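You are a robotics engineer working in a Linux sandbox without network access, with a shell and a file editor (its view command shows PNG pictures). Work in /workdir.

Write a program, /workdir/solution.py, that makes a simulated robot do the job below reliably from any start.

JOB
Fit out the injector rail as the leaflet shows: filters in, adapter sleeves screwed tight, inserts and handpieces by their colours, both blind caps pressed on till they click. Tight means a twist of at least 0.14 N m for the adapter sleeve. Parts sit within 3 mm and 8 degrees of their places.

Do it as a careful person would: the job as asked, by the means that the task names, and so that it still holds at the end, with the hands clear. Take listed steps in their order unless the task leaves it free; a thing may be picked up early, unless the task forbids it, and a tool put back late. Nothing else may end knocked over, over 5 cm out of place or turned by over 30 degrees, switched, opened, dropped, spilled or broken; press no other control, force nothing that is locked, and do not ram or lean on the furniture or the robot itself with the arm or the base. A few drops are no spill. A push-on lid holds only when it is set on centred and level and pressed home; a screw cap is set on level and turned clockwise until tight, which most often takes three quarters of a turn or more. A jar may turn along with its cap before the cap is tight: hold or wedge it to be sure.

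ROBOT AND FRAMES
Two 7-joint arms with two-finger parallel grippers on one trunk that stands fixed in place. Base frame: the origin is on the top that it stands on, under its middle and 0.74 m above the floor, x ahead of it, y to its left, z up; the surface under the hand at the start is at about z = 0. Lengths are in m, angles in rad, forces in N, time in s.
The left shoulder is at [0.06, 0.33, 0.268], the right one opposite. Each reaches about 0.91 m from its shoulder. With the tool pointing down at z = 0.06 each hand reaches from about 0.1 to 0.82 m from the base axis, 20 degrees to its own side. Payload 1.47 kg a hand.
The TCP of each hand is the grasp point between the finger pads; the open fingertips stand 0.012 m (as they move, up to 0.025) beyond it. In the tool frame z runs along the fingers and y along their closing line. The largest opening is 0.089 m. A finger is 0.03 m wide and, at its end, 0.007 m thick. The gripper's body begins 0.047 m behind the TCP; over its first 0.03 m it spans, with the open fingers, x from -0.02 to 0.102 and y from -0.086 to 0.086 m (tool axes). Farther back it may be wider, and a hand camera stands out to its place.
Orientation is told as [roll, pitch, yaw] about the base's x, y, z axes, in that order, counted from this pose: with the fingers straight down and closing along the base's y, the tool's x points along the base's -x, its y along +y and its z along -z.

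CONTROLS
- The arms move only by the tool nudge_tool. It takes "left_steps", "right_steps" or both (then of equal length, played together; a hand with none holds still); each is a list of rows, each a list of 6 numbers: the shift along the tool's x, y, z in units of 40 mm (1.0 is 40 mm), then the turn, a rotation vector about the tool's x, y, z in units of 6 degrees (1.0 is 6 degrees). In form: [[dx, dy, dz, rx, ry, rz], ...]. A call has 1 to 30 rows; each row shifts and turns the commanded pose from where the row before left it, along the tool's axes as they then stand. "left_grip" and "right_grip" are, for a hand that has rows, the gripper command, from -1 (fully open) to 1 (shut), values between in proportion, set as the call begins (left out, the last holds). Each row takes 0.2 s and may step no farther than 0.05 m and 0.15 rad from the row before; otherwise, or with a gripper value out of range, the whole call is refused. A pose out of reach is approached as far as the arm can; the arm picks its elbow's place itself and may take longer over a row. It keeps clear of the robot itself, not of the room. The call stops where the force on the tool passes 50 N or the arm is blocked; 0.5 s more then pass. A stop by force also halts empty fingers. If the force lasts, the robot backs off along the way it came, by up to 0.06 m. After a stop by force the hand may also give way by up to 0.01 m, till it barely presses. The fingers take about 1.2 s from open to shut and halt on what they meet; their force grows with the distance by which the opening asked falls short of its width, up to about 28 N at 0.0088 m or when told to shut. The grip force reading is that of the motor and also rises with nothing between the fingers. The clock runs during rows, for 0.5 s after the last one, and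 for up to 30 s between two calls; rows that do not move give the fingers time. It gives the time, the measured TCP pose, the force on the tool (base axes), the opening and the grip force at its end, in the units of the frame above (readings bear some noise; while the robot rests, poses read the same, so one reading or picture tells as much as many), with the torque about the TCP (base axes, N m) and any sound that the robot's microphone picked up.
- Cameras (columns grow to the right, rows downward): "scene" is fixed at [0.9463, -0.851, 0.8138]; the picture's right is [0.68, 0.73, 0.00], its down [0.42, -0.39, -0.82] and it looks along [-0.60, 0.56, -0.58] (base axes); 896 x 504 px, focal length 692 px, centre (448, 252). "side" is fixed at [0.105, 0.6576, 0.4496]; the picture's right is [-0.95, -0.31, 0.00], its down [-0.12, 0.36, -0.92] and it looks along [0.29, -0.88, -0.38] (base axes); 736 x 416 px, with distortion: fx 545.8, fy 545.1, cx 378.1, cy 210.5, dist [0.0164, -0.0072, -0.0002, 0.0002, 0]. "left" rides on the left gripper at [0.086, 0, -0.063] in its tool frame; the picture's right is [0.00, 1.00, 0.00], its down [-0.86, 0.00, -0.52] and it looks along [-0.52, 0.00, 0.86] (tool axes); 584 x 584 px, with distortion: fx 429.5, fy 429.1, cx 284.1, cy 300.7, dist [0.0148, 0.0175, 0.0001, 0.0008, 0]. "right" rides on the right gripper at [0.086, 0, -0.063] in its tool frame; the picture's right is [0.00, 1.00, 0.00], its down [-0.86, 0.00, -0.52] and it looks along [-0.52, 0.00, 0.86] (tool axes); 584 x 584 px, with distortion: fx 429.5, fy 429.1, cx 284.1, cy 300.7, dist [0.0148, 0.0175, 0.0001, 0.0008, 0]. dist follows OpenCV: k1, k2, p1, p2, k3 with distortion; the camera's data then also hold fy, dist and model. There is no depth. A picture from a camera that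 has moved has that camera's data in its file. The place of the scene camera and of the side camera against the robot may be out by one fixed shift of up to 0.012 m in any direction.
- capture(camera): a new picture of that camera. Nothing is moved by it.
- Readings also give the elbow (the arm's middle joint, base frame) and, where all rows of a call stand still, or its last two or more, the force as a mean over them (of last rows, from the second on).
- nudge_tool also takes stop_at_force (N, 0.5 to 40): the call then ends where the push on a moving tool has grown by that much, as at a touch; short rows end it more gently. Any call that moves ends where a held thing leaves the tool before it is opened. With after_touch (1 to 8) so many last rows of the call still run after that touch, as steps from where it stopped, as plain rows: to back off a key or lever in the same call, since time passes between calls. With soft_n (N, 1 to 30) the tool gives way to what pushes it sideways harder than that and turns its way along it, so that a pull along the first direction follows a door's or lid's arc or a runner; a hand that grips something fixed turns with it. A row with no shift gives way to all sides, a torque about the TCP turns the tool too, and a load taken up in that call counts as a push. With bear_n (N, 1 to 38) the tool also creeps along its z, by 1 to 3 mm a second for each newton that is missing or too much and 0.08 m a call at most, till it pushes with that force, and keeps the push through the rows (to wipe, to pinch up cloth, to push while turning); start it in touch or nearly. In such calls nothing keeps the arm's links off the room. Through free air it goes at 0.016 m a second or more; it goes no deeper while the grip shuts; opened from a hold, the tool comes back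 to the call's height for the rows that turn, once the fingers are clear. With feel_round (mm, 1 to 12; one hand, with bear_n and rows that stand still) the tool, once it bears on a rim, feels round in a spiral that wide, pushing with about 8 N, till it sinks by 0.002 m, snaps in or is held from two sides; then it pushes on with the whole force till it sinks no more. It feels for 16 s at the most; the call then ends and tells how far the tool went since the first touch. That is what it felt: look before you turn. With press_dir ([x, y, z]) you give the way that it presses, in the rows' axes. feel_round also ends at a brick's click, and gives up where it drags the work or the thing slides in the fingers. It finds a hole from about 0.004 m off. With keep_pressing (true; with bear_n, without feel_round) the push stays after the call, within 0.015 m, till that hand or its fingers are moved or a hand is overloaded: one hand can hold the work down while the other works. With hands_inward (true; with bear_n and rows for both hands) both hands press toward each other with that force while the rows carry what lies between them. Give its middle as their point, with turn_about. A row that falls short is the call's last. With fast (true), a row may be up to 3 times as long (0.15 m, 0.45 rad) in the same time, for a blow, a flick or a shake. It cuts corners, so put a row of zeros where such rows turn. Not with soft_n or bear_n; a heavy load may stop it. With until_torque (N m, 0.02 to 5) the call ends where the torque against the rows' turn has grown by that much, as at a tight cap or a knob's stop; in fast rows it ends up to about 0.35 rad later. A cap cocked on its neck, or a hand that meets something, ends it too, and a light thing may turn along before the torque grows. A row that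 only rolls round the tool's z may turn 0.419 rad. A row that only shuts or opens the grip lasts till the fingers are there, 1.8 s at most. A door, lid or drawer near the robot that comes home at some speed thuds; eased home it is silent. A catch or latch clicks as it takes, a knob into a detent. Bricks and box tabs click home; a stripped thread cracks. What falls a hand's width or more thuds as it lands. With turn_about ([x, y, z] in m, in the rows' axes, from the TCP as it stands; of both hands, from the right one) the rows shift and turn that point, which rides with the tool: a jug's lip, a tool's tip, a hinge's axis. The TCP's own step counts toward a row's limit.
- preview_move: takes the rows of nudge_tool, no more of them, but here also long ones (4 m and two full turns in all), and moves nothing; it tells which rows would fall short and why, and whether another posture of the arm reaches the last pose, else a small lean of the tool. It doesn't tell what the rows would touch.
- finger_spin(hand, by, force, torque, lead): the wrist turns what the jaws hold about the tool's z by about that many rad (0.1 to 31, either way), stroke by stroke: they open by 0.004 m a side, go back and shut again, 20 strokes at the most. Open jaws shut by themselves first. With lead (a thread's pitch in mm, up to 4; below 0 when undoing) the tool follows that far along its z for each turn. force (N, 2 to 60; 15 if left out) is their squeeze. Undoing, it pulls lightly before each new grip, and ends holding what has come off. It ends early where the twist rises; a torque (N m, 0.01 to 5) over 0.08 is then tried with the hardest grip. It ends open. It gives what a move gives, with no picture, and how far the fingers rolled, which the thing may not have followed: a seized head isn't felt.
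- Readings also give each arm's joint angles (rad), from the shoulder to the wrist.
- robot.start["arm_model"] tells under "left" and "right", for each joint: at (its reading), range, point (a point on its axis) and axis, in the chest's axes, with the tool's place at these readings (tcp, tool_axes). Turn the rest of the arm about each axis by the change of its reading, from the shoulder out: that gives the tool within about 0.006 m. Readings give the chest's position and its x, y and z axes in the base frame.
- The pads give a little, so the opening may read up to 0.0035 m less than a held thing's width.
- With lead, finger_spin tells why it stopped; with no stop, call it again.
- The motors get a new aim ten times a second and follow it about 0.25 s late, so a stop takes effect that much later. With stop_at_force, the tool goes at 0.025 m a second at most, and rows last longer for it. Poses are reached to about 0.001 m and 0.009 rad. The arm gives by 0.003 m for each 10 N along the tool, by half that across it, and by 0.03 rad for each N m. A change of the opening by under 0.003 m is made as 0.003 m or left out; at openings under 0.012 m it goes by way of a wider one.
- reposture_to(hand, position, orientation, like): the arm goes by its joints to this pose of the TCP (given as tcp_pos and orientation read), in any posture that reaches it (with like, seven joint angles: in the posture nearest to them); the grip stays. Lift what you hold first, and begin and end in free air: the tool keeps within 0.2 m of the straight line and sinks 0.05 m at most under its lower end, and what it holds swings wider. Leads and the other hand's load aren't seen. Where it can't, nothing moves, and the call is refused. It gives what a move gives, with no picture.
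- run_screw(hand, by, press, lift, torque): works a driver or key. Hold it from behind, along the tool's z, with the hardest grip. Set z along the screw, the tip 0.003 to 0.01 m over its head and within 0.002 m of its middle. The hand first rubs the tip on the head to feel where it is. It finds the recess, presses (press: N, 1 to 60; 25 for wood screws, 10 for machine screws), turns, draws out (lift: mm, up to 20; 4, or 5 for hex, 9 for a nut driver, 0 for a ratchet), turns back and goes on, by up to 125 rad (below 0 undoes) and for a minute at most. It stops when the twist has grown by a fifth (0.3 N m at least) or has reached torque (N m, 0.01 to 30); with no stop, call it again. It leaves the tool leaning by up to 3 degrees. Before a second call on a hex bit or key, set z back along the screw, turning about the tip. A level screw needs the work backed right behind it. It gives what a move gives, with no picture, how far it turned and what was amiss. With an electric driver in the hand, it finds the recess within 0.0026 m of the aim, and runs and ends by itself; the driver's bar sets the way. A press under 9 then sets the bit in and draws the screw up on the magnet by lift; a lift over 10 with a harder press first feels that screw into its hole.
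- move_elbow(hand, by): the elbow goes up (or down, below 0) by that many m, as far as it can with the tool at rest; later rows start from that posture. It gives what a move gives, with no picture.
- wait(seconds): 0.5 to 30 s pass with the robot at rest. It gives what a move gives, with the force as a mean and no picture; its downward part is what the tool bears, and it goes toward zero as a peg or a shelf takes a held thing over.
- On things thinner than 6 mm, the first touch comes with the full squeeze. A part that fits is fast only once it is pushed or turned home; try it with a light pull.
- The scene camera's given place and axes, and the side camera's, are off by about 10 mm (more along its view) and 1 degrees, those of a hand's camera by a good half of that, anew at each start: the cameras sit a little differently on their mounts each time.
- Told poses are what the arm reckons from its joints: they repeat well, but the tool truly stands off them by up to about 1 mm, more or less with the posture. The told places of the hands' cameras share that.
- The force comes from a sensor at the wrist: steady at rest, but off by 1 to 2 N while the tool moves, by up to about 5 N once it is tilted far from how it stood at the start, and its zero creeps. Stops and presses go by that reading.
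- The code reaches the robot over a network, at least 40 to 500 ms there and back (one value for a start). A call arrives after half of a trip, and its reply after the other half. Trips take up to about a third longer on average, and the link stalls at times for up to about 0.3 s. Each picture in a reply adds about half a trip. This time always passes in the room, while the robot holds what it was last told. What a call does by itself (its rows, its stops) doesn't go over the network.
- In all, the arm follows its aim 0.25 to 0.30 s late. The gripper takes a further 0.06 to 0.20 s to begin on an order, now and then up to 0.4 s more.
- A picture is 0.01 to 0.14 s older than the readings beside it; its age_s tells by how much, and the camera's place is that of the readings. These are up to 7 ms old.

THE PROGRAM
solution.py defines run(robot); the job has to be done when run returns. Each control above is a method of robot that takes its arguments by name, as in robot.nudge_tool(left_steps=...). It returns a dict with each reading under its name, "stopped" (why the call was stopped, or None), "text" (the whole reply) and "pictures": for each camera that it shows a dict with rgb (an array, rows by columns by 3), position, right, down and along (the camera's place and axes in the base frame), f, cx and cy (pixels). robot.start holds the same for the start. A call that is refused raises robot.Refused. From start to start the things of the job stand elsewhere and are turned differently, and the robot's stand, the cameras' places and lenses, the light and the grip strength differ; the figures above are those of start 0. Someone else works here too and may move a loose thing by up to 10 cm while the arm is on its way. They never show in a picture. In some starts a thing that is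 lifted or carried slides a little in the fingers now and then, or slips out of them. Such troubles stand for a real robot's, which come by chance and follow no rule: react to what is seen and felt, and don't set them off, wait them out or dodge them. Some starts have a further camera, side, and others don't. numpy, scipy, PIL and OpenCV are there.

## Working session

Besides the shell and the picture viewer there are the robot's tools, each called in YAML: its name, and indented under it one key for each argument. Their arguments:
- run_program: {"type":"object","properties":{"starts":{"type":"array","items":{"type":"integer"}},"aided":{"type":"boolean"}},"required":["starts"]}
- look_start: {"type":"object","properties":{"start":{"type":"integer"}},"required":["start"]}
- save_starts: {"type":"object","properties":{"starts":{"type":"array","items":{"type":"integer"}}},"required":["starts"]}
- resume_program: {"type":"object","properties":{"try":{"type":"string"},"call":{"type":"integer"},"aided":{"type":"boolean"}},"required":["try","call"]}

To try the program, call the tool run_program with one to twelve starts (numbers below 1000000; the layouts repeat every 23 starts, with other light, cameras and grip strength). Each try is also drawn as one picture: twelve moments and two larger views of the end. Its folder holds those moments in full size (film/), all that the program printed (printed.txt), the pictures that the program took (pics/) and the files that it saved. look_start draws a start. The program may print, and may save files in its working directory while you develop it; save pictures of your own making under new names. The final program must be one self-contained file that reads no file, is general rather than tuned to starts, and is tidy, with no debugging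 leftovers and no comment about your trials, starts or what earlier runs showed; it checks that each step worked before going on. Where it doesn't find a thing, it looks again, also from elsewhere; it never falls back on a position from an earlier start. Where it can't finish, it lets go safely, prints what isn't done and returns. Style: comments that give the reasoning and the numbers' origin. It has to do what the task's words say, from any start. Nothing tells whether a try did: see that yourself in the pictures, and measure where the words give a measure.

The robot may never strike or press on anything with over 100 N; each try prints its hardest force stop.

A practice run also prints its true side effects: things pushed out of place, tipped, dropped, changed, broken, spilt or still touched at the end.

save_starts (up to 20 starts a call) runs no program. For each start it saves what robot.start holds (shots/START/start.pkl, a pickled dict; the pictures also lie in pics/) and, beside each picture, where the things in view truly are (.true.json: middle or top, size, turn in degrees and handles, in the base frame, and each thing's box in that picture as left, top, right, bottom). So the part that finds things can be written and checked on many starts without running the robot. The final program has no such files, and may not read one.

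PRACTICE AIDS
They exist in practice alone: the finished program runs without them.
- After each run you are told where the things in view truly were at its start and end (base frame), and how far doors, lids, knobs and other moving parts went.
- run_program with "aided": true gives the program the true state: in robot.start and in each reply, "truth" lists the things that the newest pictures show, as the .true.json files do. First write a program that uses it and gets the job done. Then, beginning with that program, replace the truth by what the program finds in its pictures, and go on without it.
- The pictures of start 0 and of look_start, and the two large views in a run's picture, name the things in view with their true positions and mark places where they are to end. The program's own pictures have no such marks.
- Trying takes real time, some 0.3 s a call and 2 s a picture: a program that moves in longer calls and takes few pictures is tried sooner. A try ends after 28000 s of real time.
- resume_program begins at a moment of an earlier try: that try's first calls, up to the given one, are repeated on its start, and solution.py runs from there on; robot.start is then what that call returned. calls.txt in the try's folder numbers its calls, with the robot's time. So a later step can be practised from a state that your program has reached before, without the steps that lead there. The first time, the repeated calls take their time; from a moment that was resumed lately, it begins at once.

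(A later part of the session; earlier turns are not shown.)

```bash
cd /workdir && cat src/e_calibrate.py src/f_arm.py src/g_bench.py
```

```text
def find_rail(view):
    """The rail's pose, with x away from the robot, from a row of six evenly spaced port rims; or None."""
    rims = np.array([middle for _, middle in view.rings(PORTS[0, 2], 0.006, 0.0098, 0.3)[:30]])
    best, best_support = None, 0.3
    for a, b in combinations(rims, 2):
        # Before it is calibrated, a camera's scale may be off by 7 %. Glare may hide one of the rims.
        scale = norm(b - a) / 0.3
        if abs(scale - 1) > 0.1 or (norm(np.linspace(a, b, 6)[:, None] - rims, axis=2).min(1) < 0.004).sum() < 5:
            continue
        across = np.cross(b - a, UP)
        across *= np.sign(across @ (a + b))
        rail = frame((a + b) / 2 * [1, 1, 0], UP * np.arctan2(across[1], across[0]))
        # A loose part may stand in line with the ports, so the rail's edges must show at both ends.
        ends = [strokes([[(x, end * 0.13, 0.032), (x, end * 0.18, 0.032)] for x in (-0.02, 0.02)], 0.004) for end in (-1, 1)]
        support = min(view.support(*view.trace(view.from_base @ rail, points * [scale, scale, 1], tangents), 1.5).mean()
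                      for points, tangents in ends)
        if support > best_support:
            best, best_support = rail, support
    return best


def finger_misfit(views, mount, reach):
    """Finds the fingers' edges near where this mount puts them; gives their misfit (pixels) for any mount."""
    matches = []
    for view in views:
        points, tangents = finger_outline(view.width)
        pixels, normals = view.trace(inv(mount), points, tangents)
        found, clear = view.edges(pixels, normals, reach)
        matches.append((points[clear], found[clear], normals[clear]))
    points, found, normals = map(np.vstack, zip(*matches))
    return lambda other: ((views[0].pixels(apply(inv(other), points)) - found) * normals).sum(1)


def mount_from_fingers(views):
    """The camera's pose in the tool frame, from pictures of its own fingers at several openings."""
    # The told place is off by up to 10 mm across the view and 20 mm along it, and its axes by about 0.01 rad.
    across = np.arange(-0.016, 0.0161, 0.0012)
    shifts, support = grid(across, across, np.arange(-0.03, 0.031, 0.003)), 0
    for view in views:
        points, tangents = (rows[::3] for rows in finger_outline(view.width))
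        _, normals = view.trace(inv(CAMERA), points, tangents)
        support += view.support(view.pixels(apply(inv(CAMERA), points) - shifts[:, None]), normals, 3).mean(1)
    x = np.r_[shifts[support.argmax()], 0, 0, 0]
    for reach in (6, 4, 2, 2):
        misfit = finger_misfit(views, CAMERA @ frame(x[:3], x[3:]), reach)
        x = least_squares(lambda y: np.r_[misfit(CAMERA @ frame(y[:3], y[3:])) / 0.3, y[3:] / 0.01], x,
                          loss="cauchy", x_scale=1e-3).x
    return CAMERA @ frame(x[:3], x[3:])


def port_near(view, point, within):
    """The middle of the bare port's rim that this picture shows within that distance of the point, or None."""
    if view.frames(point + circle(0.012)).all():
        for _, middle in view.rings(point[2], 0.006, 0.0098, 0.35, point, within + 0.015):
            if apart(middle, point) < within:
                return middle
    return None


def mount_and_rail(views, mount, rail):
    """Refines both from pictures of the rail at four turns of the wrist.

    The fingers alone leave the camera's pitch uncertain by 0.01 rad; the ports must stay put while the
    wrist turns, which settles it. The weights are the scatter of each kind of measurement.
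    """
    for within in (0.025, 0.006):
        sightings = []
        for view in views:
            view.set_mount(mount)
            for k, point in enumerate(apply(rail, PORTS)):
                middle = port_near(view, point, within)
                if middle is not None:
                    sightings.append((view, k, view.project(middle)))
        if len({view for view, _, _ in sightings}) < 3 or len({k for _, k, _ in sightings}) < 3:
            raise Setback("too few of the rail's ports showed to calibrate a camera")
        fingers = finger_misfit(views, mount, 2)

        def misfit(x):
            moved, ports = mount @ frame(x[:3], x[3:6]), apply(rail @ frame(x[6:9], UP * x[9]), PORTS)
            seen = [view.pixels(apply(inv(view.hand @ moved), ports[k])) - pixel for view, k, pixel in sightings]
            return np.r_[fingers(moved), np.ravel(seen) / 0.5, x[8] / 0.0006]

        x = least_squares(misfit, np.zeros(10), loss="soft_l1", x_scale=1e-3).x
        mount, rail = mount @ frame(x[:3], x[3:6]), rail @ frame([x[6], x[7], 0], UP * x[9])
    return mount, rail


def read_labels(views, rail):
    """The colours of the labels under the four middle ports, on the rail's -x side; None unless all show."""
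    colours = []
    for port in PORTS[1:5]:
        label = apply(rail, grid([-0.0204], port[1] + np.linspace(-0.01, 0.01, 7), [0.017, 0.02, 0.023]))
        facing = [view for view in views if apply(inv(rail), view.pos)[0] < -0.05]
        votes = {colour: sum(view.at(view.colours[colour], label).sum() for view in facing) for colour in HUES}
        colour = max(votes, key=votes.get)
        if votes[colour] < max(10, 0.7 * sum(votes.values())):
            return None
        colours.append(colour)
    return colours if len(set(colours)) == 4 else None


def textured_points(views):
    """Points in space that two of the pictures show alike; most are print on a leaflet."""
    sift, features, points = cv2.SIFT_create(contrastThreshold=0.03), [], [np.zeros((0, 3))]
    for view in views:
        keys, looks = sift.detectAndCompute(np.uint8(np.clip(150 * view.grey, 0, 255)), np.uint8(view.clear))
        if len(keys) > 2:
            features.append((view, view.rays([key.pt for key in keys]), looks))
    for (a, rays_a, looks_a), (b, rays_b, looks_b) in combinations(features, 2):
        pairs = [(best.queryIdx, best.trainIdx) for best, second in cv2.BFMatcher().knnMatch(looks_a, looks_b, k=2)
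                 if best.distance < 0.8 * second.distance]
        if pairs and norm(b.pos - a.pos) > 0.06:
            u, v = rays_a[[i for i, _ in pairs]], rays_b[[j for _, j in pairs]]
            normal = np.cross(u, v)
            square = (normal ** 2).sum(1) + 1e-12
            depth = (np.cross(b.pos - a.pos, v) * normal).sum(1) / square
            meet = (abs(normal @ (b.pos - a.pos)) < 0.003 * np.sqrt(square)) & (depth > 0.1) & (depth < 0.8)
            points.append(a.pos + u[meet] * depth[meet, None])
    return np.vstack(points)


def find_leaflet(views):
    """The leaning leaflet: its pose (on its lower edge, y along it, z up the sheet) and half width; or None."""
    points = textured_points(views)
    points = points[(points[:, 2] > 0.01) & (points[:, 2] < 0.35)]
    if len(points) < 30:
        return None
    a, b, c = points[np.random.default_rng(0).integers(len(points), size=(3, 2000))]
    normals = np.cross(b - a, c - a)
    normals /= norm(normals, axis=1, keepdims=True) + 1e-12
    on_plane = abs(normals @ points.T - (normals * a).sum(1, keepdims=True)) < 0.004
    on_plane[(abs(normals[:, 2]) < 0.3) | (abs(normals[:, 2]) > 0.7)] = False   # it leans by 17 to 45 degrees
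    sheet = points[on_plane[on_plane.sum(1).argmax()]]
    if len(sheet) < 30:
        return None
    middle = sheet.mean(0)
    normal = np.linalg.svd(sheet - middle, full_matrices=False)[2][2]
    normal *= -np.sign(normal[2])
    pose = frame(middle, UP * np.arctan2(normal[1], normal[0])) @ frame(turn=[0, -np.arcsin(normal[2]), 0])
    ends = np.percentile(apply(inv(pose), sheet)[:, 1], [1, 99])
    # Up to 0.045 of blank margin lies beyond the print.
    return pose @ frame([0, ends.mean(), -middle[2] / pose[2, 2]]), np.ptp(ends) / 2 + 0.045


# ---------------------------------------------------------------------------------------------
# The arms
# ---------------------------------------------------------------------------------------------

DOWN = np.diag([-1.0, 1.0, -1.0, 1.0])   # the tool's pose at orientation [0, 0, 0]
TRAVEL = 0.33       # reposture_to may sink by 0.05: from here the fingertips still clear all that stands on the bench
WIDEST = 0.0889


def tool_pose(point, yaw, pitch=0.0):
    """The tool pointing down; it looks towards yaw, and a pitch below 0 leans it towards its camera."""
    return frame(point, UP * yaw) @ frame(turn=[0, pitch, 0]) @ DOWN


def yaw_of(pose):
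    return np.arctan2(-pose[0, 1], pose[1, 1])


def backed(pose, distance):
    return pose @ frame([0, 0, -distance])


def way_up(pose, z, back):
    """Two poses that lead up to that height: drawn back along the fingers by at most so much, then straight up."""
    out = backed(pose, np.clip((z - pose[2, 3]) / -pose[2, 2], 0, back))
    return [out, raised(out, max(0.0, z - out[2, 3]))]


def grip_pose(kind, point, yaw, pitch=0.0):
    """The tool's pose with the part that stands on this point between its fingertips."""
    # A leaning finger dips a corner, so it takes the short parts a little higher.
    tips = point + UP * (kind.reach + 0.008 * abs(np.tan(pitch)) * (kind.height < 0.03))
    return backed(tool_pose(tips, yaw, pitch), tip_depth(2 * kind.radius))


def lying_grip(part, along, turn, pitch, roll, opening):
    """The tool's pose astride a lying handpiece, with the fingertips' lowest corner 1.5 mm above its underside."""
    middle = apply(part.pose, UP * along)
    pose = frame(middle, part.pose[:3, 2] * roll) @ tool_pose(np.zeros(3), part.heading + turn, pitch)
    corners = apply(pose, grid([-0.016, 0.016], np.array([-1, 1]) * (opening / 2 + 0.007), [tip_depth(opening)]))
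    return backed(pose, (middle[2] - part.kind.radius + 0.0015 - corners[:, 2].min()) / -pose[2, 2])


class Arm:
    """One arm with its hand and camera. aim is the commanded pose, from which nudge_tool counts its rows."""

    def __init__(self, robot, side):
        self.robot, self.side = robot, side
        model, chest = robot.start["arm_model"][side], np.array(robot.start["chest position"])
        self.zero, self.limits = np.array(model["at"]), np.array(model["range"])
        # Rows stop turning the wrist at about 2.65 rad, and a straighter elbow than 0.8 rad moves poorly.
        self.limits[6], self.limits[3, 0] = (-2.65, 2.65), 0.8
        self.pivots = np.array(model["point"]) + chest
        self.axes = np.array(model["axis"]) / norm(model["axis"], axis=1, keepdims=True)
        self.tcp, self.tool = np.array(model["tcp"]) + chest, Rotation.from_matrix(np.transpose(model["tool_axes"]))
        self.base = self.pivots[0] * [1, 1, 0]
        self.sign = np.sign(self.base[1])
        self.mount, self.offsets = CAMERA, []
        self.read(robot.start)
        self.aim = self.pose

    def read(self, reply):
        self.pose = frame(reply[self.side + "_tcp_pos"],
                          Rotation.from_euler("xyz", reply[self.side + "_orientation"]).as_rotvec()) @ DOWN
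        self.width, self.squeeze = reply[self.side + "_width"], reply[self.side + "_grip_force"]
        self.stopped = reply.get("stopped") or ""

    @property
    def holding(self):
        """Empty fingers either press on nothing or are shut. Rubber pushes back with 1 N or more."""
        return self.squeeze > 0.5 and self.width > 0.005

    def look(self):
        """A picture. The hand's pose is taken from the picture's own data, as the arm may have settled since."""
        picture = self.robot.capture(camera=self.side)["pictures"][self.side]
        turn = Rotation.from_matrix(np.c_[picture["right"], picture["down"], picture["along"]] @ CAMERA[:3, :3].T)
        self.offsets.append(turn.inv().apply(picture["position"] - self.pose[:3, 3]))
        self.pose = frame(picture["position"] - turn.apply(np.median(self.offsets, axis=0)), turn.as_rotvec())
        return View(picture, self.pose, self.width, self.mount)

    def bearing(self, pose):
        """Where the tool is round the arm's column, and how the wrist is turned against that (0 to 2 pi)."""
        azimuth = np.arctan2(*(pose[:3, 3] - self.base)[1::-1])
        return azimuth, (yaw_of(pose) - azimuth) % (2 * np.pi)

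    def posture(self, pose):
        """Rough joint angles for this pose, with the elbow up and the wrist away from its stops."""
        azimuth, wrist = self.bearing(pose)
        return [-self.sign * azimuth, -0.2, 0.0, 2.4, 0.0, 0.9, self.sign * (wrist - np.pi)]

    def leeway(self, poses):
        """For each pose, the least angle that a joint has left to its stops; -1 where it is out of reach."""
        poses = np.array(poses)
        wanted, q = Rotation.from_matrix(poses[:, :3, :3]), np.array([self.posture(pose) for pose in poses])
        for _ in range(20):
            turn, shift, pivots, axes = Rotation.identity(len(q)), 0, [], []
            for pivot, axis, angle in zip(self.pivots, self.axes, (q - self.zero).T):
                pivots.append(turn.apply(pivot) + shift)
                axes.append(turn.apply(axis))
                turn = turn * Rotation.from_rotvec(np.outer(angle, axis))
                shift = pivots[-1] - turn.apply(pivot)
            tcp = turn.apply(self.tcp) + shift
            # The seventh equation keeps the elbow in the upright plane; 0.3 m weighs a turn against a shift.
            error = np.c_[poses[:, :3, 3] - tcp, 0.3 * (wanted * (turn * self.tool).inv()).as_rotvec(), -0.1 * q[:, 2]]
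            rates = np.stack([np.c_[np.cross(axis, tcp - pivot), 0.3 * axis, np.full(len(q), 0.1 * (k == 2))]
                              for k, (pivot, axis) in enumerate(zip(pivots, axes))], axis=1)
            step = np.linalg.solve(rates @ rates.transpose(0, 2, 1) + 1e-4 * np.eye(7), rates @ error[..., None])[..., 0]
            q = np.clip(q + step / np.maximum(1, abs(step).max(1, keepdims=True) / 0.5), *self.limits.T)
        left = np.minimum(q - self.limits[:, 0], self.limits[:, 1] - q)
        # The forearm runs from over the column to the wrist, 0.3 behind the TCP, and has to pass the mast at the origin.
        forearm = np.linspace(self.base, poses[:, :3, 3] - 0.3 * poses[:, :3, 2], 30)[..., :2]
        return np.where((abs(error).max(1) < 0.001) & (norm(forearm, axis=2).min(0) > 0.075), left.min(1), -1.0)

    def nudge(self, rows, **options):
        self.read(self.robot.nudge_tool(**{self.side + "_steps": rows}, **options))

    def rows(self, poses, step, turn_step=0.14):
        rows, last = [], self.aim
        for pose in poses:
            shift, turn = apply(inv(last), pose[:3, 3]), turn_between(last, pose)
            count = max(1, int(np.ceil(max(norm(shift) / step, norm(turn) / turn_step))))
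            rows += [np.r_[shift @ frame(turn=turn * k / count)[:3, :3] / 0.04, turn / np.radians(6)] / count
                     for k in range(count)]
            last = pose
        return np.array(rows).tolist()

    def can(self, poses):
        """Whether the robot itself finds all of this way within reach."""
        preview = self.robot.preview_move(**{self.side + "_steps": self.rows(poses, np.inf, np.inf)})
        return "fall short" not in preview["text"]

    def move(self, *poses, step=0.04, **options):
        """Goes straight from pose to pose; False if it was stopped on the way."""
        rows = self.rows(poses, step)
        for first in range(0, len(rows), 30):
            self.nudge(rows[first:first + 30], **options)
            if self.stopped:
                self.aim = self.pose
                return False
        self.aim = poses[-1]
        return True

    def go(self, *poses, **options):
        """A move through free air, which has to arrive."""
        if not self.move(*poses, **options) or norm((self.pose - self.aim)[:3, 3]) > 0.006:
            self.aim = self.pose
            raise Setback(f"the {self.side} arm did not get through: {self.stopped or 'it fell short'}")

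    def feel(self, *poses, force=4.0):
        """A slow move that ends at the first touch; True if there was one."""
        return not self.move(*poses, step=0.004, stop_at_force=force)

    def press(self, force, **options):
        """Pushes straight down with that force, which leaves the aim 0.4 mm too deep for each newton."""
        self.nudge([[0.0] * 6] * 6, bear_n=force, press_dir=(-self.aim[2, :3]).tolist(), **options)
        self.aim = raised(self.pose, -0.0004 * force)

    def open_to(self, width):
        self.nudge([[0.0] * 6], **{self.side + "_grip": float(np.clip(1 - 2 * width / WIDEST, -1, 1))})

    def reposture(self, pose):
        try:
            self.read(self.robot.reposture_to(
                hand=self.side, position=pose[:3, 3].tolist(), like=np.array(self.posture(pose)).tolist(),
                orientation=Rotation.from_matrix((pose @ DOWN)[:3, :3]).as_euler("xyz").tolist()))
        except self.robot.Refused as refusal:
            raise Setback(f"the {self.side} arm can't get there: {refusal}") from refusal
        self.aim = pose
        if self.stopped or norm((self.pose - pose)[:3, 3]) > 0.006:
            self.aim = self.pose
            raise Setback(f"the {self.side} arm did not get there: {self.stopped}")

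    def spin(self, by, lead):
        """Turns a sleeve on its thread; whether it came up against the torque, which is 1.5 times that asked for."""
        self.read(self.robot.finger_spin(hand=self.side, by=by, lead=lead, force=15, torque=0.22))
        self.aim = self.pose
        return "torque" in self.stopped

    def rise(self):
        if self.pose[2, 3] < TRAVEL - 0.01:
            self.move(raised(self.aim, TRAVEL - self.aim[2, 3]))

    def park(self):
        """Out of the other arm's way, high above its own end of the bench."""
        self.rise()
        self.reposture(tool_pose(self.base + [0.24, self.sign * 0.17, 0.36], np.pi))

    def arc(self, start, end, bulge, righting):
        """Level poses from one to the other round the column, with the wrist turning the way that is open.

        Half way, the curve swerves to its left by bulge, and the hand has lost that share of its lean.
        """
        (azimuth, wrist), (to_azimuth, to_wrist) = self.bearing(start), self.bearing(end)
        radius, to_radius = apart(start[:3, 3], self.base), apart(end[:3, 3], self.base)
        swing, spin = to_azimuth - azimuth, to_azimuth + to_wrist - azimuth - wrist
        lean = turn_between(start, frame(turn=-UP * spin) @ end)
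        aside, poses = np.cross(UP, (end - start)[:3, 3]) / (apart(start[:3, 3], end[:3, 3]) + 1e-6), []
        for share in np.linspace(0, 1, 21)[1:]:
            angle, out, swell = azimuth + share * swing, radius + share * (to_radius - radius), np.sin(np.pi * share)
            pose = frame(turn=UP * share * spin) @ start @ frame(turn=share * lean)
            pose = frame(turn=np.cross(UP, pose[:3, 2]) * righting * swell) @ pose
            pose[:3, 3] = self.base + [out * np.cos(angle), out * np.sin(angle), start[2, 3]] + aside * bulge * swell
            poses.append(pose)
        return poses


# ---------------------------------------------------------------------------------------------
# What stands where, and how near the hand comes to it
# ---------------------------------------------------------------------------------------------

def skin(x, y, z, step):
    """Points on the faces of the box that spans these ranges."""
    points = grid(*[np.linspace(low, high, 2 + int((high - low) / step)) for low, high in (x, y, z)])
    return points[((points == points.min(0)) | (points == points.max(0))).any(1)]


@lru_cache
def hand_points(width):
    """The hand's surface in the tool frame, as measured in the other hand's pictures."""
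    y, z = width / 2, tip_depth(width)
    half = np.vstack([skin((-0.016, 0.016), (y, y + 0.007), (z - 0.04, z), 0.009),              # finger
                      skin((-0.01, 0.01), (y + 0.007, y + 0.014), (z - 0.04, z - 0.01), 0.011),
                      skin((-0.014, 0.014), (y + 0.007, y + 0.02), (z - 0.055, z - 0.04), 0.015),  # its hinge
                      grid([-0.007, 0.007], [y + 0.026], [z - 0.056]),                           # the outer link
                      grid([-0.007, 0.007], [y + 0.032], [z - 0.063]),
                      grid([-0.007, 0.007], [y + 0.037], [z - 0.071]),
                      grid([-0.007, 0.007], [y + 0.042], [z - 0.08, z - 0.095])])
    return np.vstack([half, half * [1, -1, 1],
                      skin((-0.024, 0.024), (-0.04, 0.04), (-0.07, -0.047), 0.025),      # the body
                      skin((-0.037, 0.037), (-0.053, 0.053), (-0.16, -0.08), 0.03),
                      skin((-0.053, -0.03), (-0.018, 0.018), (-0.118, -0.077), 0.03),
                      skin((0.08, 0.114), (-0.015, 0.015), (-0.1, -0.06), 0.02),        # the camera and its bracket
                      grid([0.06], [-0.015, 0.015], [-0.105]),
                      *[circle(0.047, z, 12) for z in (-0.19, -0.23, -0.27)]])            # the wrist


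@lru_cache
def part_points(kind):
    return np.vstack([circle(kind.radius, z, 8) for z in np.linspace(0, kind.height, 2 + int(kind.height / 0.015))])


class Bench:
    """All that is known of the things on the bench."""

    def __init__(self, arms):
        self.rail, self.holders, self.boards = None, [], []
        self.ports = {}       # for each arm, where its own joints and camera put the ports
        self.loose = []
        self.fitted = []      # what sits on the rail, in the order in which it went on
        self.clearings = []   # spots of bare bench, from which parts have been taken
        # The robot's own mast between the arms, and their columns with the shoulders on top.
        self.robot = [block(np.eye(4), 0, 0, 0, 0.08, 0.047), block(np.eye(4), 0, 0, 0, 1, 0.022),
                      block(frame([-0.022, 0, 0]), 0.063, 0, 0.095, 0.125, 0.031)]
        for arm in arms:
            self.robot += [block(frame(arm.base), 0, 0, 0, 0.17, 0.065), block(frame(arm.base), 0, 0, 0.17, 0.33, 0.085)]

    def seated(self, arm, kind, colour, port):
        """The part as it is to sit on this port."""
        return Part(kind, colour, frame([*self.ports[arm][port, :2], kind.seat], UP * yaw_of(self.rail)))

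    def on_port(self, port):
        return [part for part in self.fitted if apart(part.pos, apply(self.rail, PORTS[port])) < 0.01]

    def waiting(self, kind, colour):
        return [part for part in self.loose if part.kind is kind and part.colour == colour]

    def itself(self, part):
        """All entries that stand for this part: there is only one of each coloured sort."""
        return self.waiting(part.kind, part.colour) if part.colour else [part]

    def rail_blocks(self):
        blocks = [block(self.rail, 0.02, 0.18, 0, 0.032), block(self.rail @ frame([0, -0.19, 0]), 0.008, 0.013, 0, 0.025)]
        blocks += [block(self.rail @ frame([0, y, 0]), 0.046, 0.0125, 0, 0.012) for y in (-0.12, 0.12)]
        return blocks + [block(self.rail @ frame(port), 0, 0, -0.02, 0, 0.01) for port in PORTS]

    @staticmethod
    def part_blocks(part):
        kind = part.kind
        if kind is not HANDPIECE:
            return [block(part.pose, 0, 0, 0, kind.height, kind.radius)]
        # It tapers above the grip, and its head stands 0.0155 off the axis, towards its own -x.
        head = (0, 0, 0.07, kind.height, 0.013) if part.lying else (0.0078, 0, 0.07, kind.height, 0.006)
        return [block(part.pose, 0, 0, 0, 0.07, kind.radius), block(part.pose @ frame([-head[0], 0, 0]), *head)]

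    def blocks(self, but=()):
        parts = [part for part in self.loose + self.fitted if part not in but]
        return self.robot + self.boards + self.holders + self.rail_blocks() + sum(map(self.part_blocks, parts), [])

    def screened(self, view, but):
        """The view, told what may stand in the line of sight."""
        view.screens = [screen for screen in self.blocks(but) if not any(screen is holder for holder in self.holders)]
        return view

    def note(self, view):
        """Adds the parts that this picture shows. What it misses is kept until a close look fails too."""
        for part in sorted(find_parts(self.screened(view, self.loose)), key=lambda part: part.score):
            rivals = [old for old in self.loose if apart(old.mark, part.mark) < old.kind.radius + part.kind.radius - 0.004]
            same = [old for old in rivals if (str(old), old.lying) == (str(part), part.lying)]
            if any(apart(old.mark, part.mark) < 0.005 for old in same):
                continue
            if all(old in same or old.score < part.score for old in rivals):
                self.loose = [old for old in self.loose if old not in rivals] + [part]
                if not part.lying:
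                    part.pose[:3, :3] = self.rail[:3, :3]

    def add_holders(self):
        """The tray and the stand lie under the rows of filters and handpieces."""
        for kind, half_width, overhang, height in ((FILTER, 0.015, 0.022, 0.012), (HANDPIECE, 0.023, 0.026, 0.03)):
            row = [part.pos * [1, 1, 0] for part in self.loose if part.kind is kind]
            for a, b in combinations(row, 2):
                if apart(a, b) < 0.06:
                    pose = frame((a + b) / 2, UP * np.arctan2(*(b - a)[1::-1]))
                    self.holders.append(block(pose, apart(a, b) / 2 + overhang, half_width, 0, height))
```

```bash
cd /workdir && cat src/h_plan.py
```

```text
# ---------------------------------------------------------------------------------------------
# Planning: which hand takes a part, how, and along which way
# ---------------------------------------------------------------------------------------------

YAWS = np.radians(np.arange(0, 360, 10))
PITCHES = np.radians([0, -10, 10, -18, 18, -26, -34, -42])   # the hand leans only where it can't get there upright
HOVER = 0.055   # from this high over its seat, a held part no longer hides the seat from the camera


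def standoff(part, grip):
    """The pose on the way to this grip from which the part is looked at, with the fingertips 0.03 above it."""
    return backed(grip, (0.045 if part.lying else part.kind.height - part.kind.reach + 0.03) / -grip[2, 2])


def way_out(part, grip, z=TRAVEL):
    """The way up from a grip. A part may stand under an overhang, so the hand first draws well back."""
    return way_up(grip, z, 0.075 if part.lying else 0.15)


def lifted(part, grip):
    """The grip raised until the part is out of its holder."""
    return raised(grip, part.kind.sunk + 0.005)


def tilts(first, second):
    """How alike two poses of the tool are turned: 1 if the same, near 0 if they differ by a radian."""
    return np.exp(-(norm(turn_between(first, second)) / 0.5) ** 2)


@dataclass
class Move:
    """One part from one place to another."""
    arm: Arm
    part: Part
    target: Part        # the same part as it is to end
    held: np.ndarray    # its pose in the tool frame
    opening: float
    hover: float        # the carry ends this far above the target; 0 if it is only drawn along the bench
    port: int = None    # None for a move to another spot on the bench

    @property
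    def grip(self):
        return self.part.pose @ inv(self.held)

    @property
    def goal(self):
        return self.target.pose @ inv(self.held)


class Planner:
    def __init__(self, arms, bench):
        self.arms, self.bench = arms, bench
        self.failed = []    # moves that did not work for the part at hand

    def costs(self, arm, paths, opening, but):
        """How awkward each of these paths of the hand is, and inf where it won't do.

        Less than 12 mm between the hand and anything else costs, and so do a joint within 0.4 rad of its
        stop and work near the other arm.
        """
        paths = np.array(paths)
        leeway = np.minimum(arm.leeway(paths[:, 0]), arm.leeway(paths[:, -1]))
        costs, able = np.full(len(paths), np.inf), leeway > 0.02
        if able.any():
            points = np.array([np.vstack([apply(pose, hand_points(opening)) for pose in path]) for path in paths[able]])
            room = clearance(points, self.bench.blocks(but), 0.012)
            crowding = np.maximum(0.3 - norm(paths[able, 0, :2, 3] - arm.base[:2] * [1, -1], axis=1), 0)
            cost = (0.012 - room) / 0.004 + np.maximum(0.4 - leeway[able], 0) + 10 * crowding
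            costs[able] = np.where((room > 0.0005) & (points[..., 2].min(1) > 0.001), cost, np.inf)
        return costs

    def taking_costs(self, arm, part, grips, opening):
        paths, sights = [], []
        for grip in grips:
            out, top = way_out(part, lifted(part, grip))
            paths.append([grip, lifted(part, grip), backed(grip, 0.04), standoff(part, grip), out, top])
            sights.append(np.linspace(part.mark, apply(standoff(part, grip), CAMERA[:3, 3]), 20))
        costs = self.costs(arm, paths, opening, self.bench.itself(part))
        costs += 2 * (clearance(np.array(sights), self.bench.blocks(self.bench.itself(part))) < 0.003)
        if part.kind is HANDPIECE and not part.lying:
            # Its head has to point roughly along the pads, or it meets the finger links.
            askew = np.arcsin(np.minimum(abs(np.array(grips)[:, :3, 1] @ part.pose[:3, 0]), 1))
            costs = np.where(askew < np.radians(35), costs + 2 * askew, np.inf)
        for move in self.failed:
            if move.arm is arm and apart(move.part.pos, part.pos) < 0.02:
                costs += [0.5 + 2 * tilts(move.grip, grip) for grip in grips]
        return costs

    def giving_costs(self, moves):
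        arm, part, port, paths = moves[0].arm, moves[0].part, moves[0].port, []
        for move in moves:
            goal = move.goal
            # Sleeves are screwed, and caps and inserts pressed, with the hand upright.
            upright = tool_pose(goal[:3, 3], yaw_of(goal)) if part.kind in (SLEEVE, CAP, INSERT) else goal
            paths.append([goal, upright, backed(goal, 0.04), standoff(move.target, goal), raised(goal, move.hover)])
        but = self.bench.itself(part) + ([] if port is None else self.bench.on_port(port))
        costs = self.costs(arm, paths, moves[0].opening, but)
        for failed in self.failed:
            costs += [(failed.arm is arm) * tilts(failed.goal, path[0]) for path in paths]
        return costs

    def options(self, arm, part, grips, places, opening, hover, port=None):
        """(cost, move) for the better ones of these grips, each with each of these poses for the part."""
        taking = self.taking_costs(arm, part, grips, opening)
        pairs = [(taking[k], Move(arm, part, part.at(place), inv(grips[k]) @ part.pose, opening, hover, port))
                 for k in np.argsort(taking)[:max(2, 36 // max(len(places), 1))] if np.isfinite(taking[k])
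                 for place in places]
        giving = self.giving_costs([move for _, move in pairs]) if pairs else []
        return [(first + second + 0.1 * norm(turn_between(move.grip, move.goal)), move)
                for (first, move), second in zip(pairs, giving) if np.isfinite(second)]

    def fitting(self, parts, port, busy, turns):
        """Moves that bring one of these upright parts to the port, turned by one of these angles against the rail."""
        kind, options = parts[0].kind, []
        for pitch in PITCHES:
            if any(cost < 4 * abs(pitch) + 0.3 for cost, _ in options):
                break
            for arm, part in product(self.arms, parts):
                seat = self.bench.seated(arm, kind, part.colour, port).pose
                grips = [grip_pose(kind, part.pos, part.heading + yaw, pitch) for yaw in YAWS]
                found = self.options(arm, part, grips, [seat @ frame(turn=UP * turn) for turn in turns],
                                     kind.opening, kind.mouth - kind.seat + HOVER, port)
                options += [(cost + 4 * abs(pitch) + 0.25 * (arm is not busy), move) for cost, move in found]
        return options

    # A hand can't turn a lying handpiece upright from above: it would end level, with its body in the bench.
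    # So it takes it leaning towards the head, and sets it on its end leaning the other way.

    @staticmethod
    def leaning_grips(part):
        return [lying_grip(part, 0.04, 0, pitch, 0, HANDPIECE.opening) for pitch in np.radians([52, 58, 47])]

    def room(self, part, poses):
        """How much space the part has round it in each of these poses."""
        points = np.array([apply(pose, part_points(part.kind)) for pose in poses])
        return clearance(points, self.bench.blocks(self.bench.itself(part)))

    def standing_up(self, part):
        """Moves that stand a lying handpiece on its end in a clearing."""
        if self.room(part, [part.pose])[0] < 0.002 or part.mark[2] > HANDPIECE.radius + 0.002:
            return []   # it may be propped on something, at an angle that isn't known well enough
        places = [frame(spot, UP * yaw) for spot in self.bench.clearings if self.room(part, [frame(spot)])[0] > 0.04
                  for yaw in YAWS[::4]]
        return sum((self.options(arm, part, self.leaning_grips(part), places, HANDPIECE.opening, HOVER)
                    for arm in self.arms), [])

    def laying_out(self, part):
        """Moves that lay a handpiece down in a clearing, where there is room to stand it up."""
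        laid = [part.at(lying_pose(spot + UP * HANDPIECE.radius, yaw)) for spot in self.bench.clearings for yaw in YAWS[::4]]
        laid = [new for new in laid if self.room(part, [new.pose])[0] > 0.025]
        if not laid:
            return []
        paths = [[grip, *way_out(new, grip)] for new in laid for grip in self.leaning_grips(new)[:1]]
        ease = np.min([self.costs(arm, paths, HANDPIECE.opening, self.bench.itself(part)) for arm in self.arms], axis=0)
        places = [laid[k].pose for k in np.argsort(ease)[:12] if np.isfinite(ease[k])]
        grips = [lying_grip(part, along, turn, pitch, 0, HANDPIECE.opening)
                 for along, turn, pitch in grid([0.045, 0.03, 0.06], [0, np.pi], np.radians([0, -20, 20]))]
        return sum((self.options(arm, part, grips, places, HANDPIECE.opening, HOVER) for arm in self.arms), [])

    def drawing_out(self, part):
        """Moves that nip a handpiece where it lies too close to something, and draw it away along the bench."""
        shifts, opening = np.vstack([circle(0.03, count=12), circle(0.05, count=12)]), 2 * HANDPIECE.radius + 0.005
        room = np.array([self.room(part, [frame(share * shift) @ part.pose for share in (0, 0.1, 0.3, 0.6, 1)])
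                         for shift in shifts])
        freed = (room.min(1) > room[:, 0] - 0.001) & (room[:, -1] > room[:, 0] + 0.005)
        places = [frame(shifts[k]) @ part.pose for k in np.argsort(-room[:, -1]) if freed[k]][:2]
        grips = [lying_grip(part, along, turn, 0, roll, opening)
                 for along, turn, roll in grid([0.045, 0.02, 0.06], [0, np.pi], np.radians([0, -18, 18, -33, 33]))]
        return sum((self.options(arm, part, grips, places, opening, 0.0) for arm in self.arms), [])

    def next_move(self, parts, port, busy):
        """The best move towards getting one of these parts onto the port, or None."""
        upright, options = [part for part in parts if not part.lying], []
        if upright:
            # A handpiece is to face as on the leaflet; the other parts are round.
            options = upright[0].kind is HANDPIECE and self.fitting(upright, port, busy, [0])
            options = options or self.fitting(upright, port, busy, YAWS[::2])
        for part, moves in product(parts, (self.standing_up, self.laying_out, self.drawing_out)):
            if part.lying and not any(cost < 4 for cost, _ in options):
                options += [(cost + 0.25 * (move.arm is not busy), move) for cost, move in moves(part)]
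        return min(options, key=lambda option: option[0])[1] if options else None

    def routes(self, move):
        """Ways from the grip to above the goal, the plainest first.

        Each runs as low as leaves 0.02 of room, so that a part that slips has little way to fall.
        """
        arm, part, end = move.arm, move.part, raised(move.goal, move.hover)
        if not move.hover:
            yield [move.grip, end]
            return
        start, blocks = lifted(part, move.grip), self.bench.blocks(self.bench.itself(part))
        load = apply(move.held, part_points(part.kind))
        if part.kind is HANDPIECE:   # its smooth taper may slide down between the pads
            load = np.vstack([load, apply(move.held, circle(part.kind.radius, -0.03, 8))])
        body = np.vstack([hand_points(2 * part.kind.radius), load])
        for needed, righting, bulge in product((0.02, 0.006), (0, 1), (0, 0.06, -0.06, 0.12, -0.12, 0.18, -0.18)):
            for z in np.arange(max(start[2, 3], end[2, 3]), TRAVEL + 0.04, 0.03):
                out, top = way_out(part, start, z)
                over = [top] + arm.arc(top, raised(end, z - end[2, 3]), bulge, righting)
                if (clearance(np.vstack([apply(pose, body) for pose in over]), blocks, needed) >= needed
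                        and arm.leeway(over).min() > 0):
                    yield [start, out, *over, end]
                    break
```

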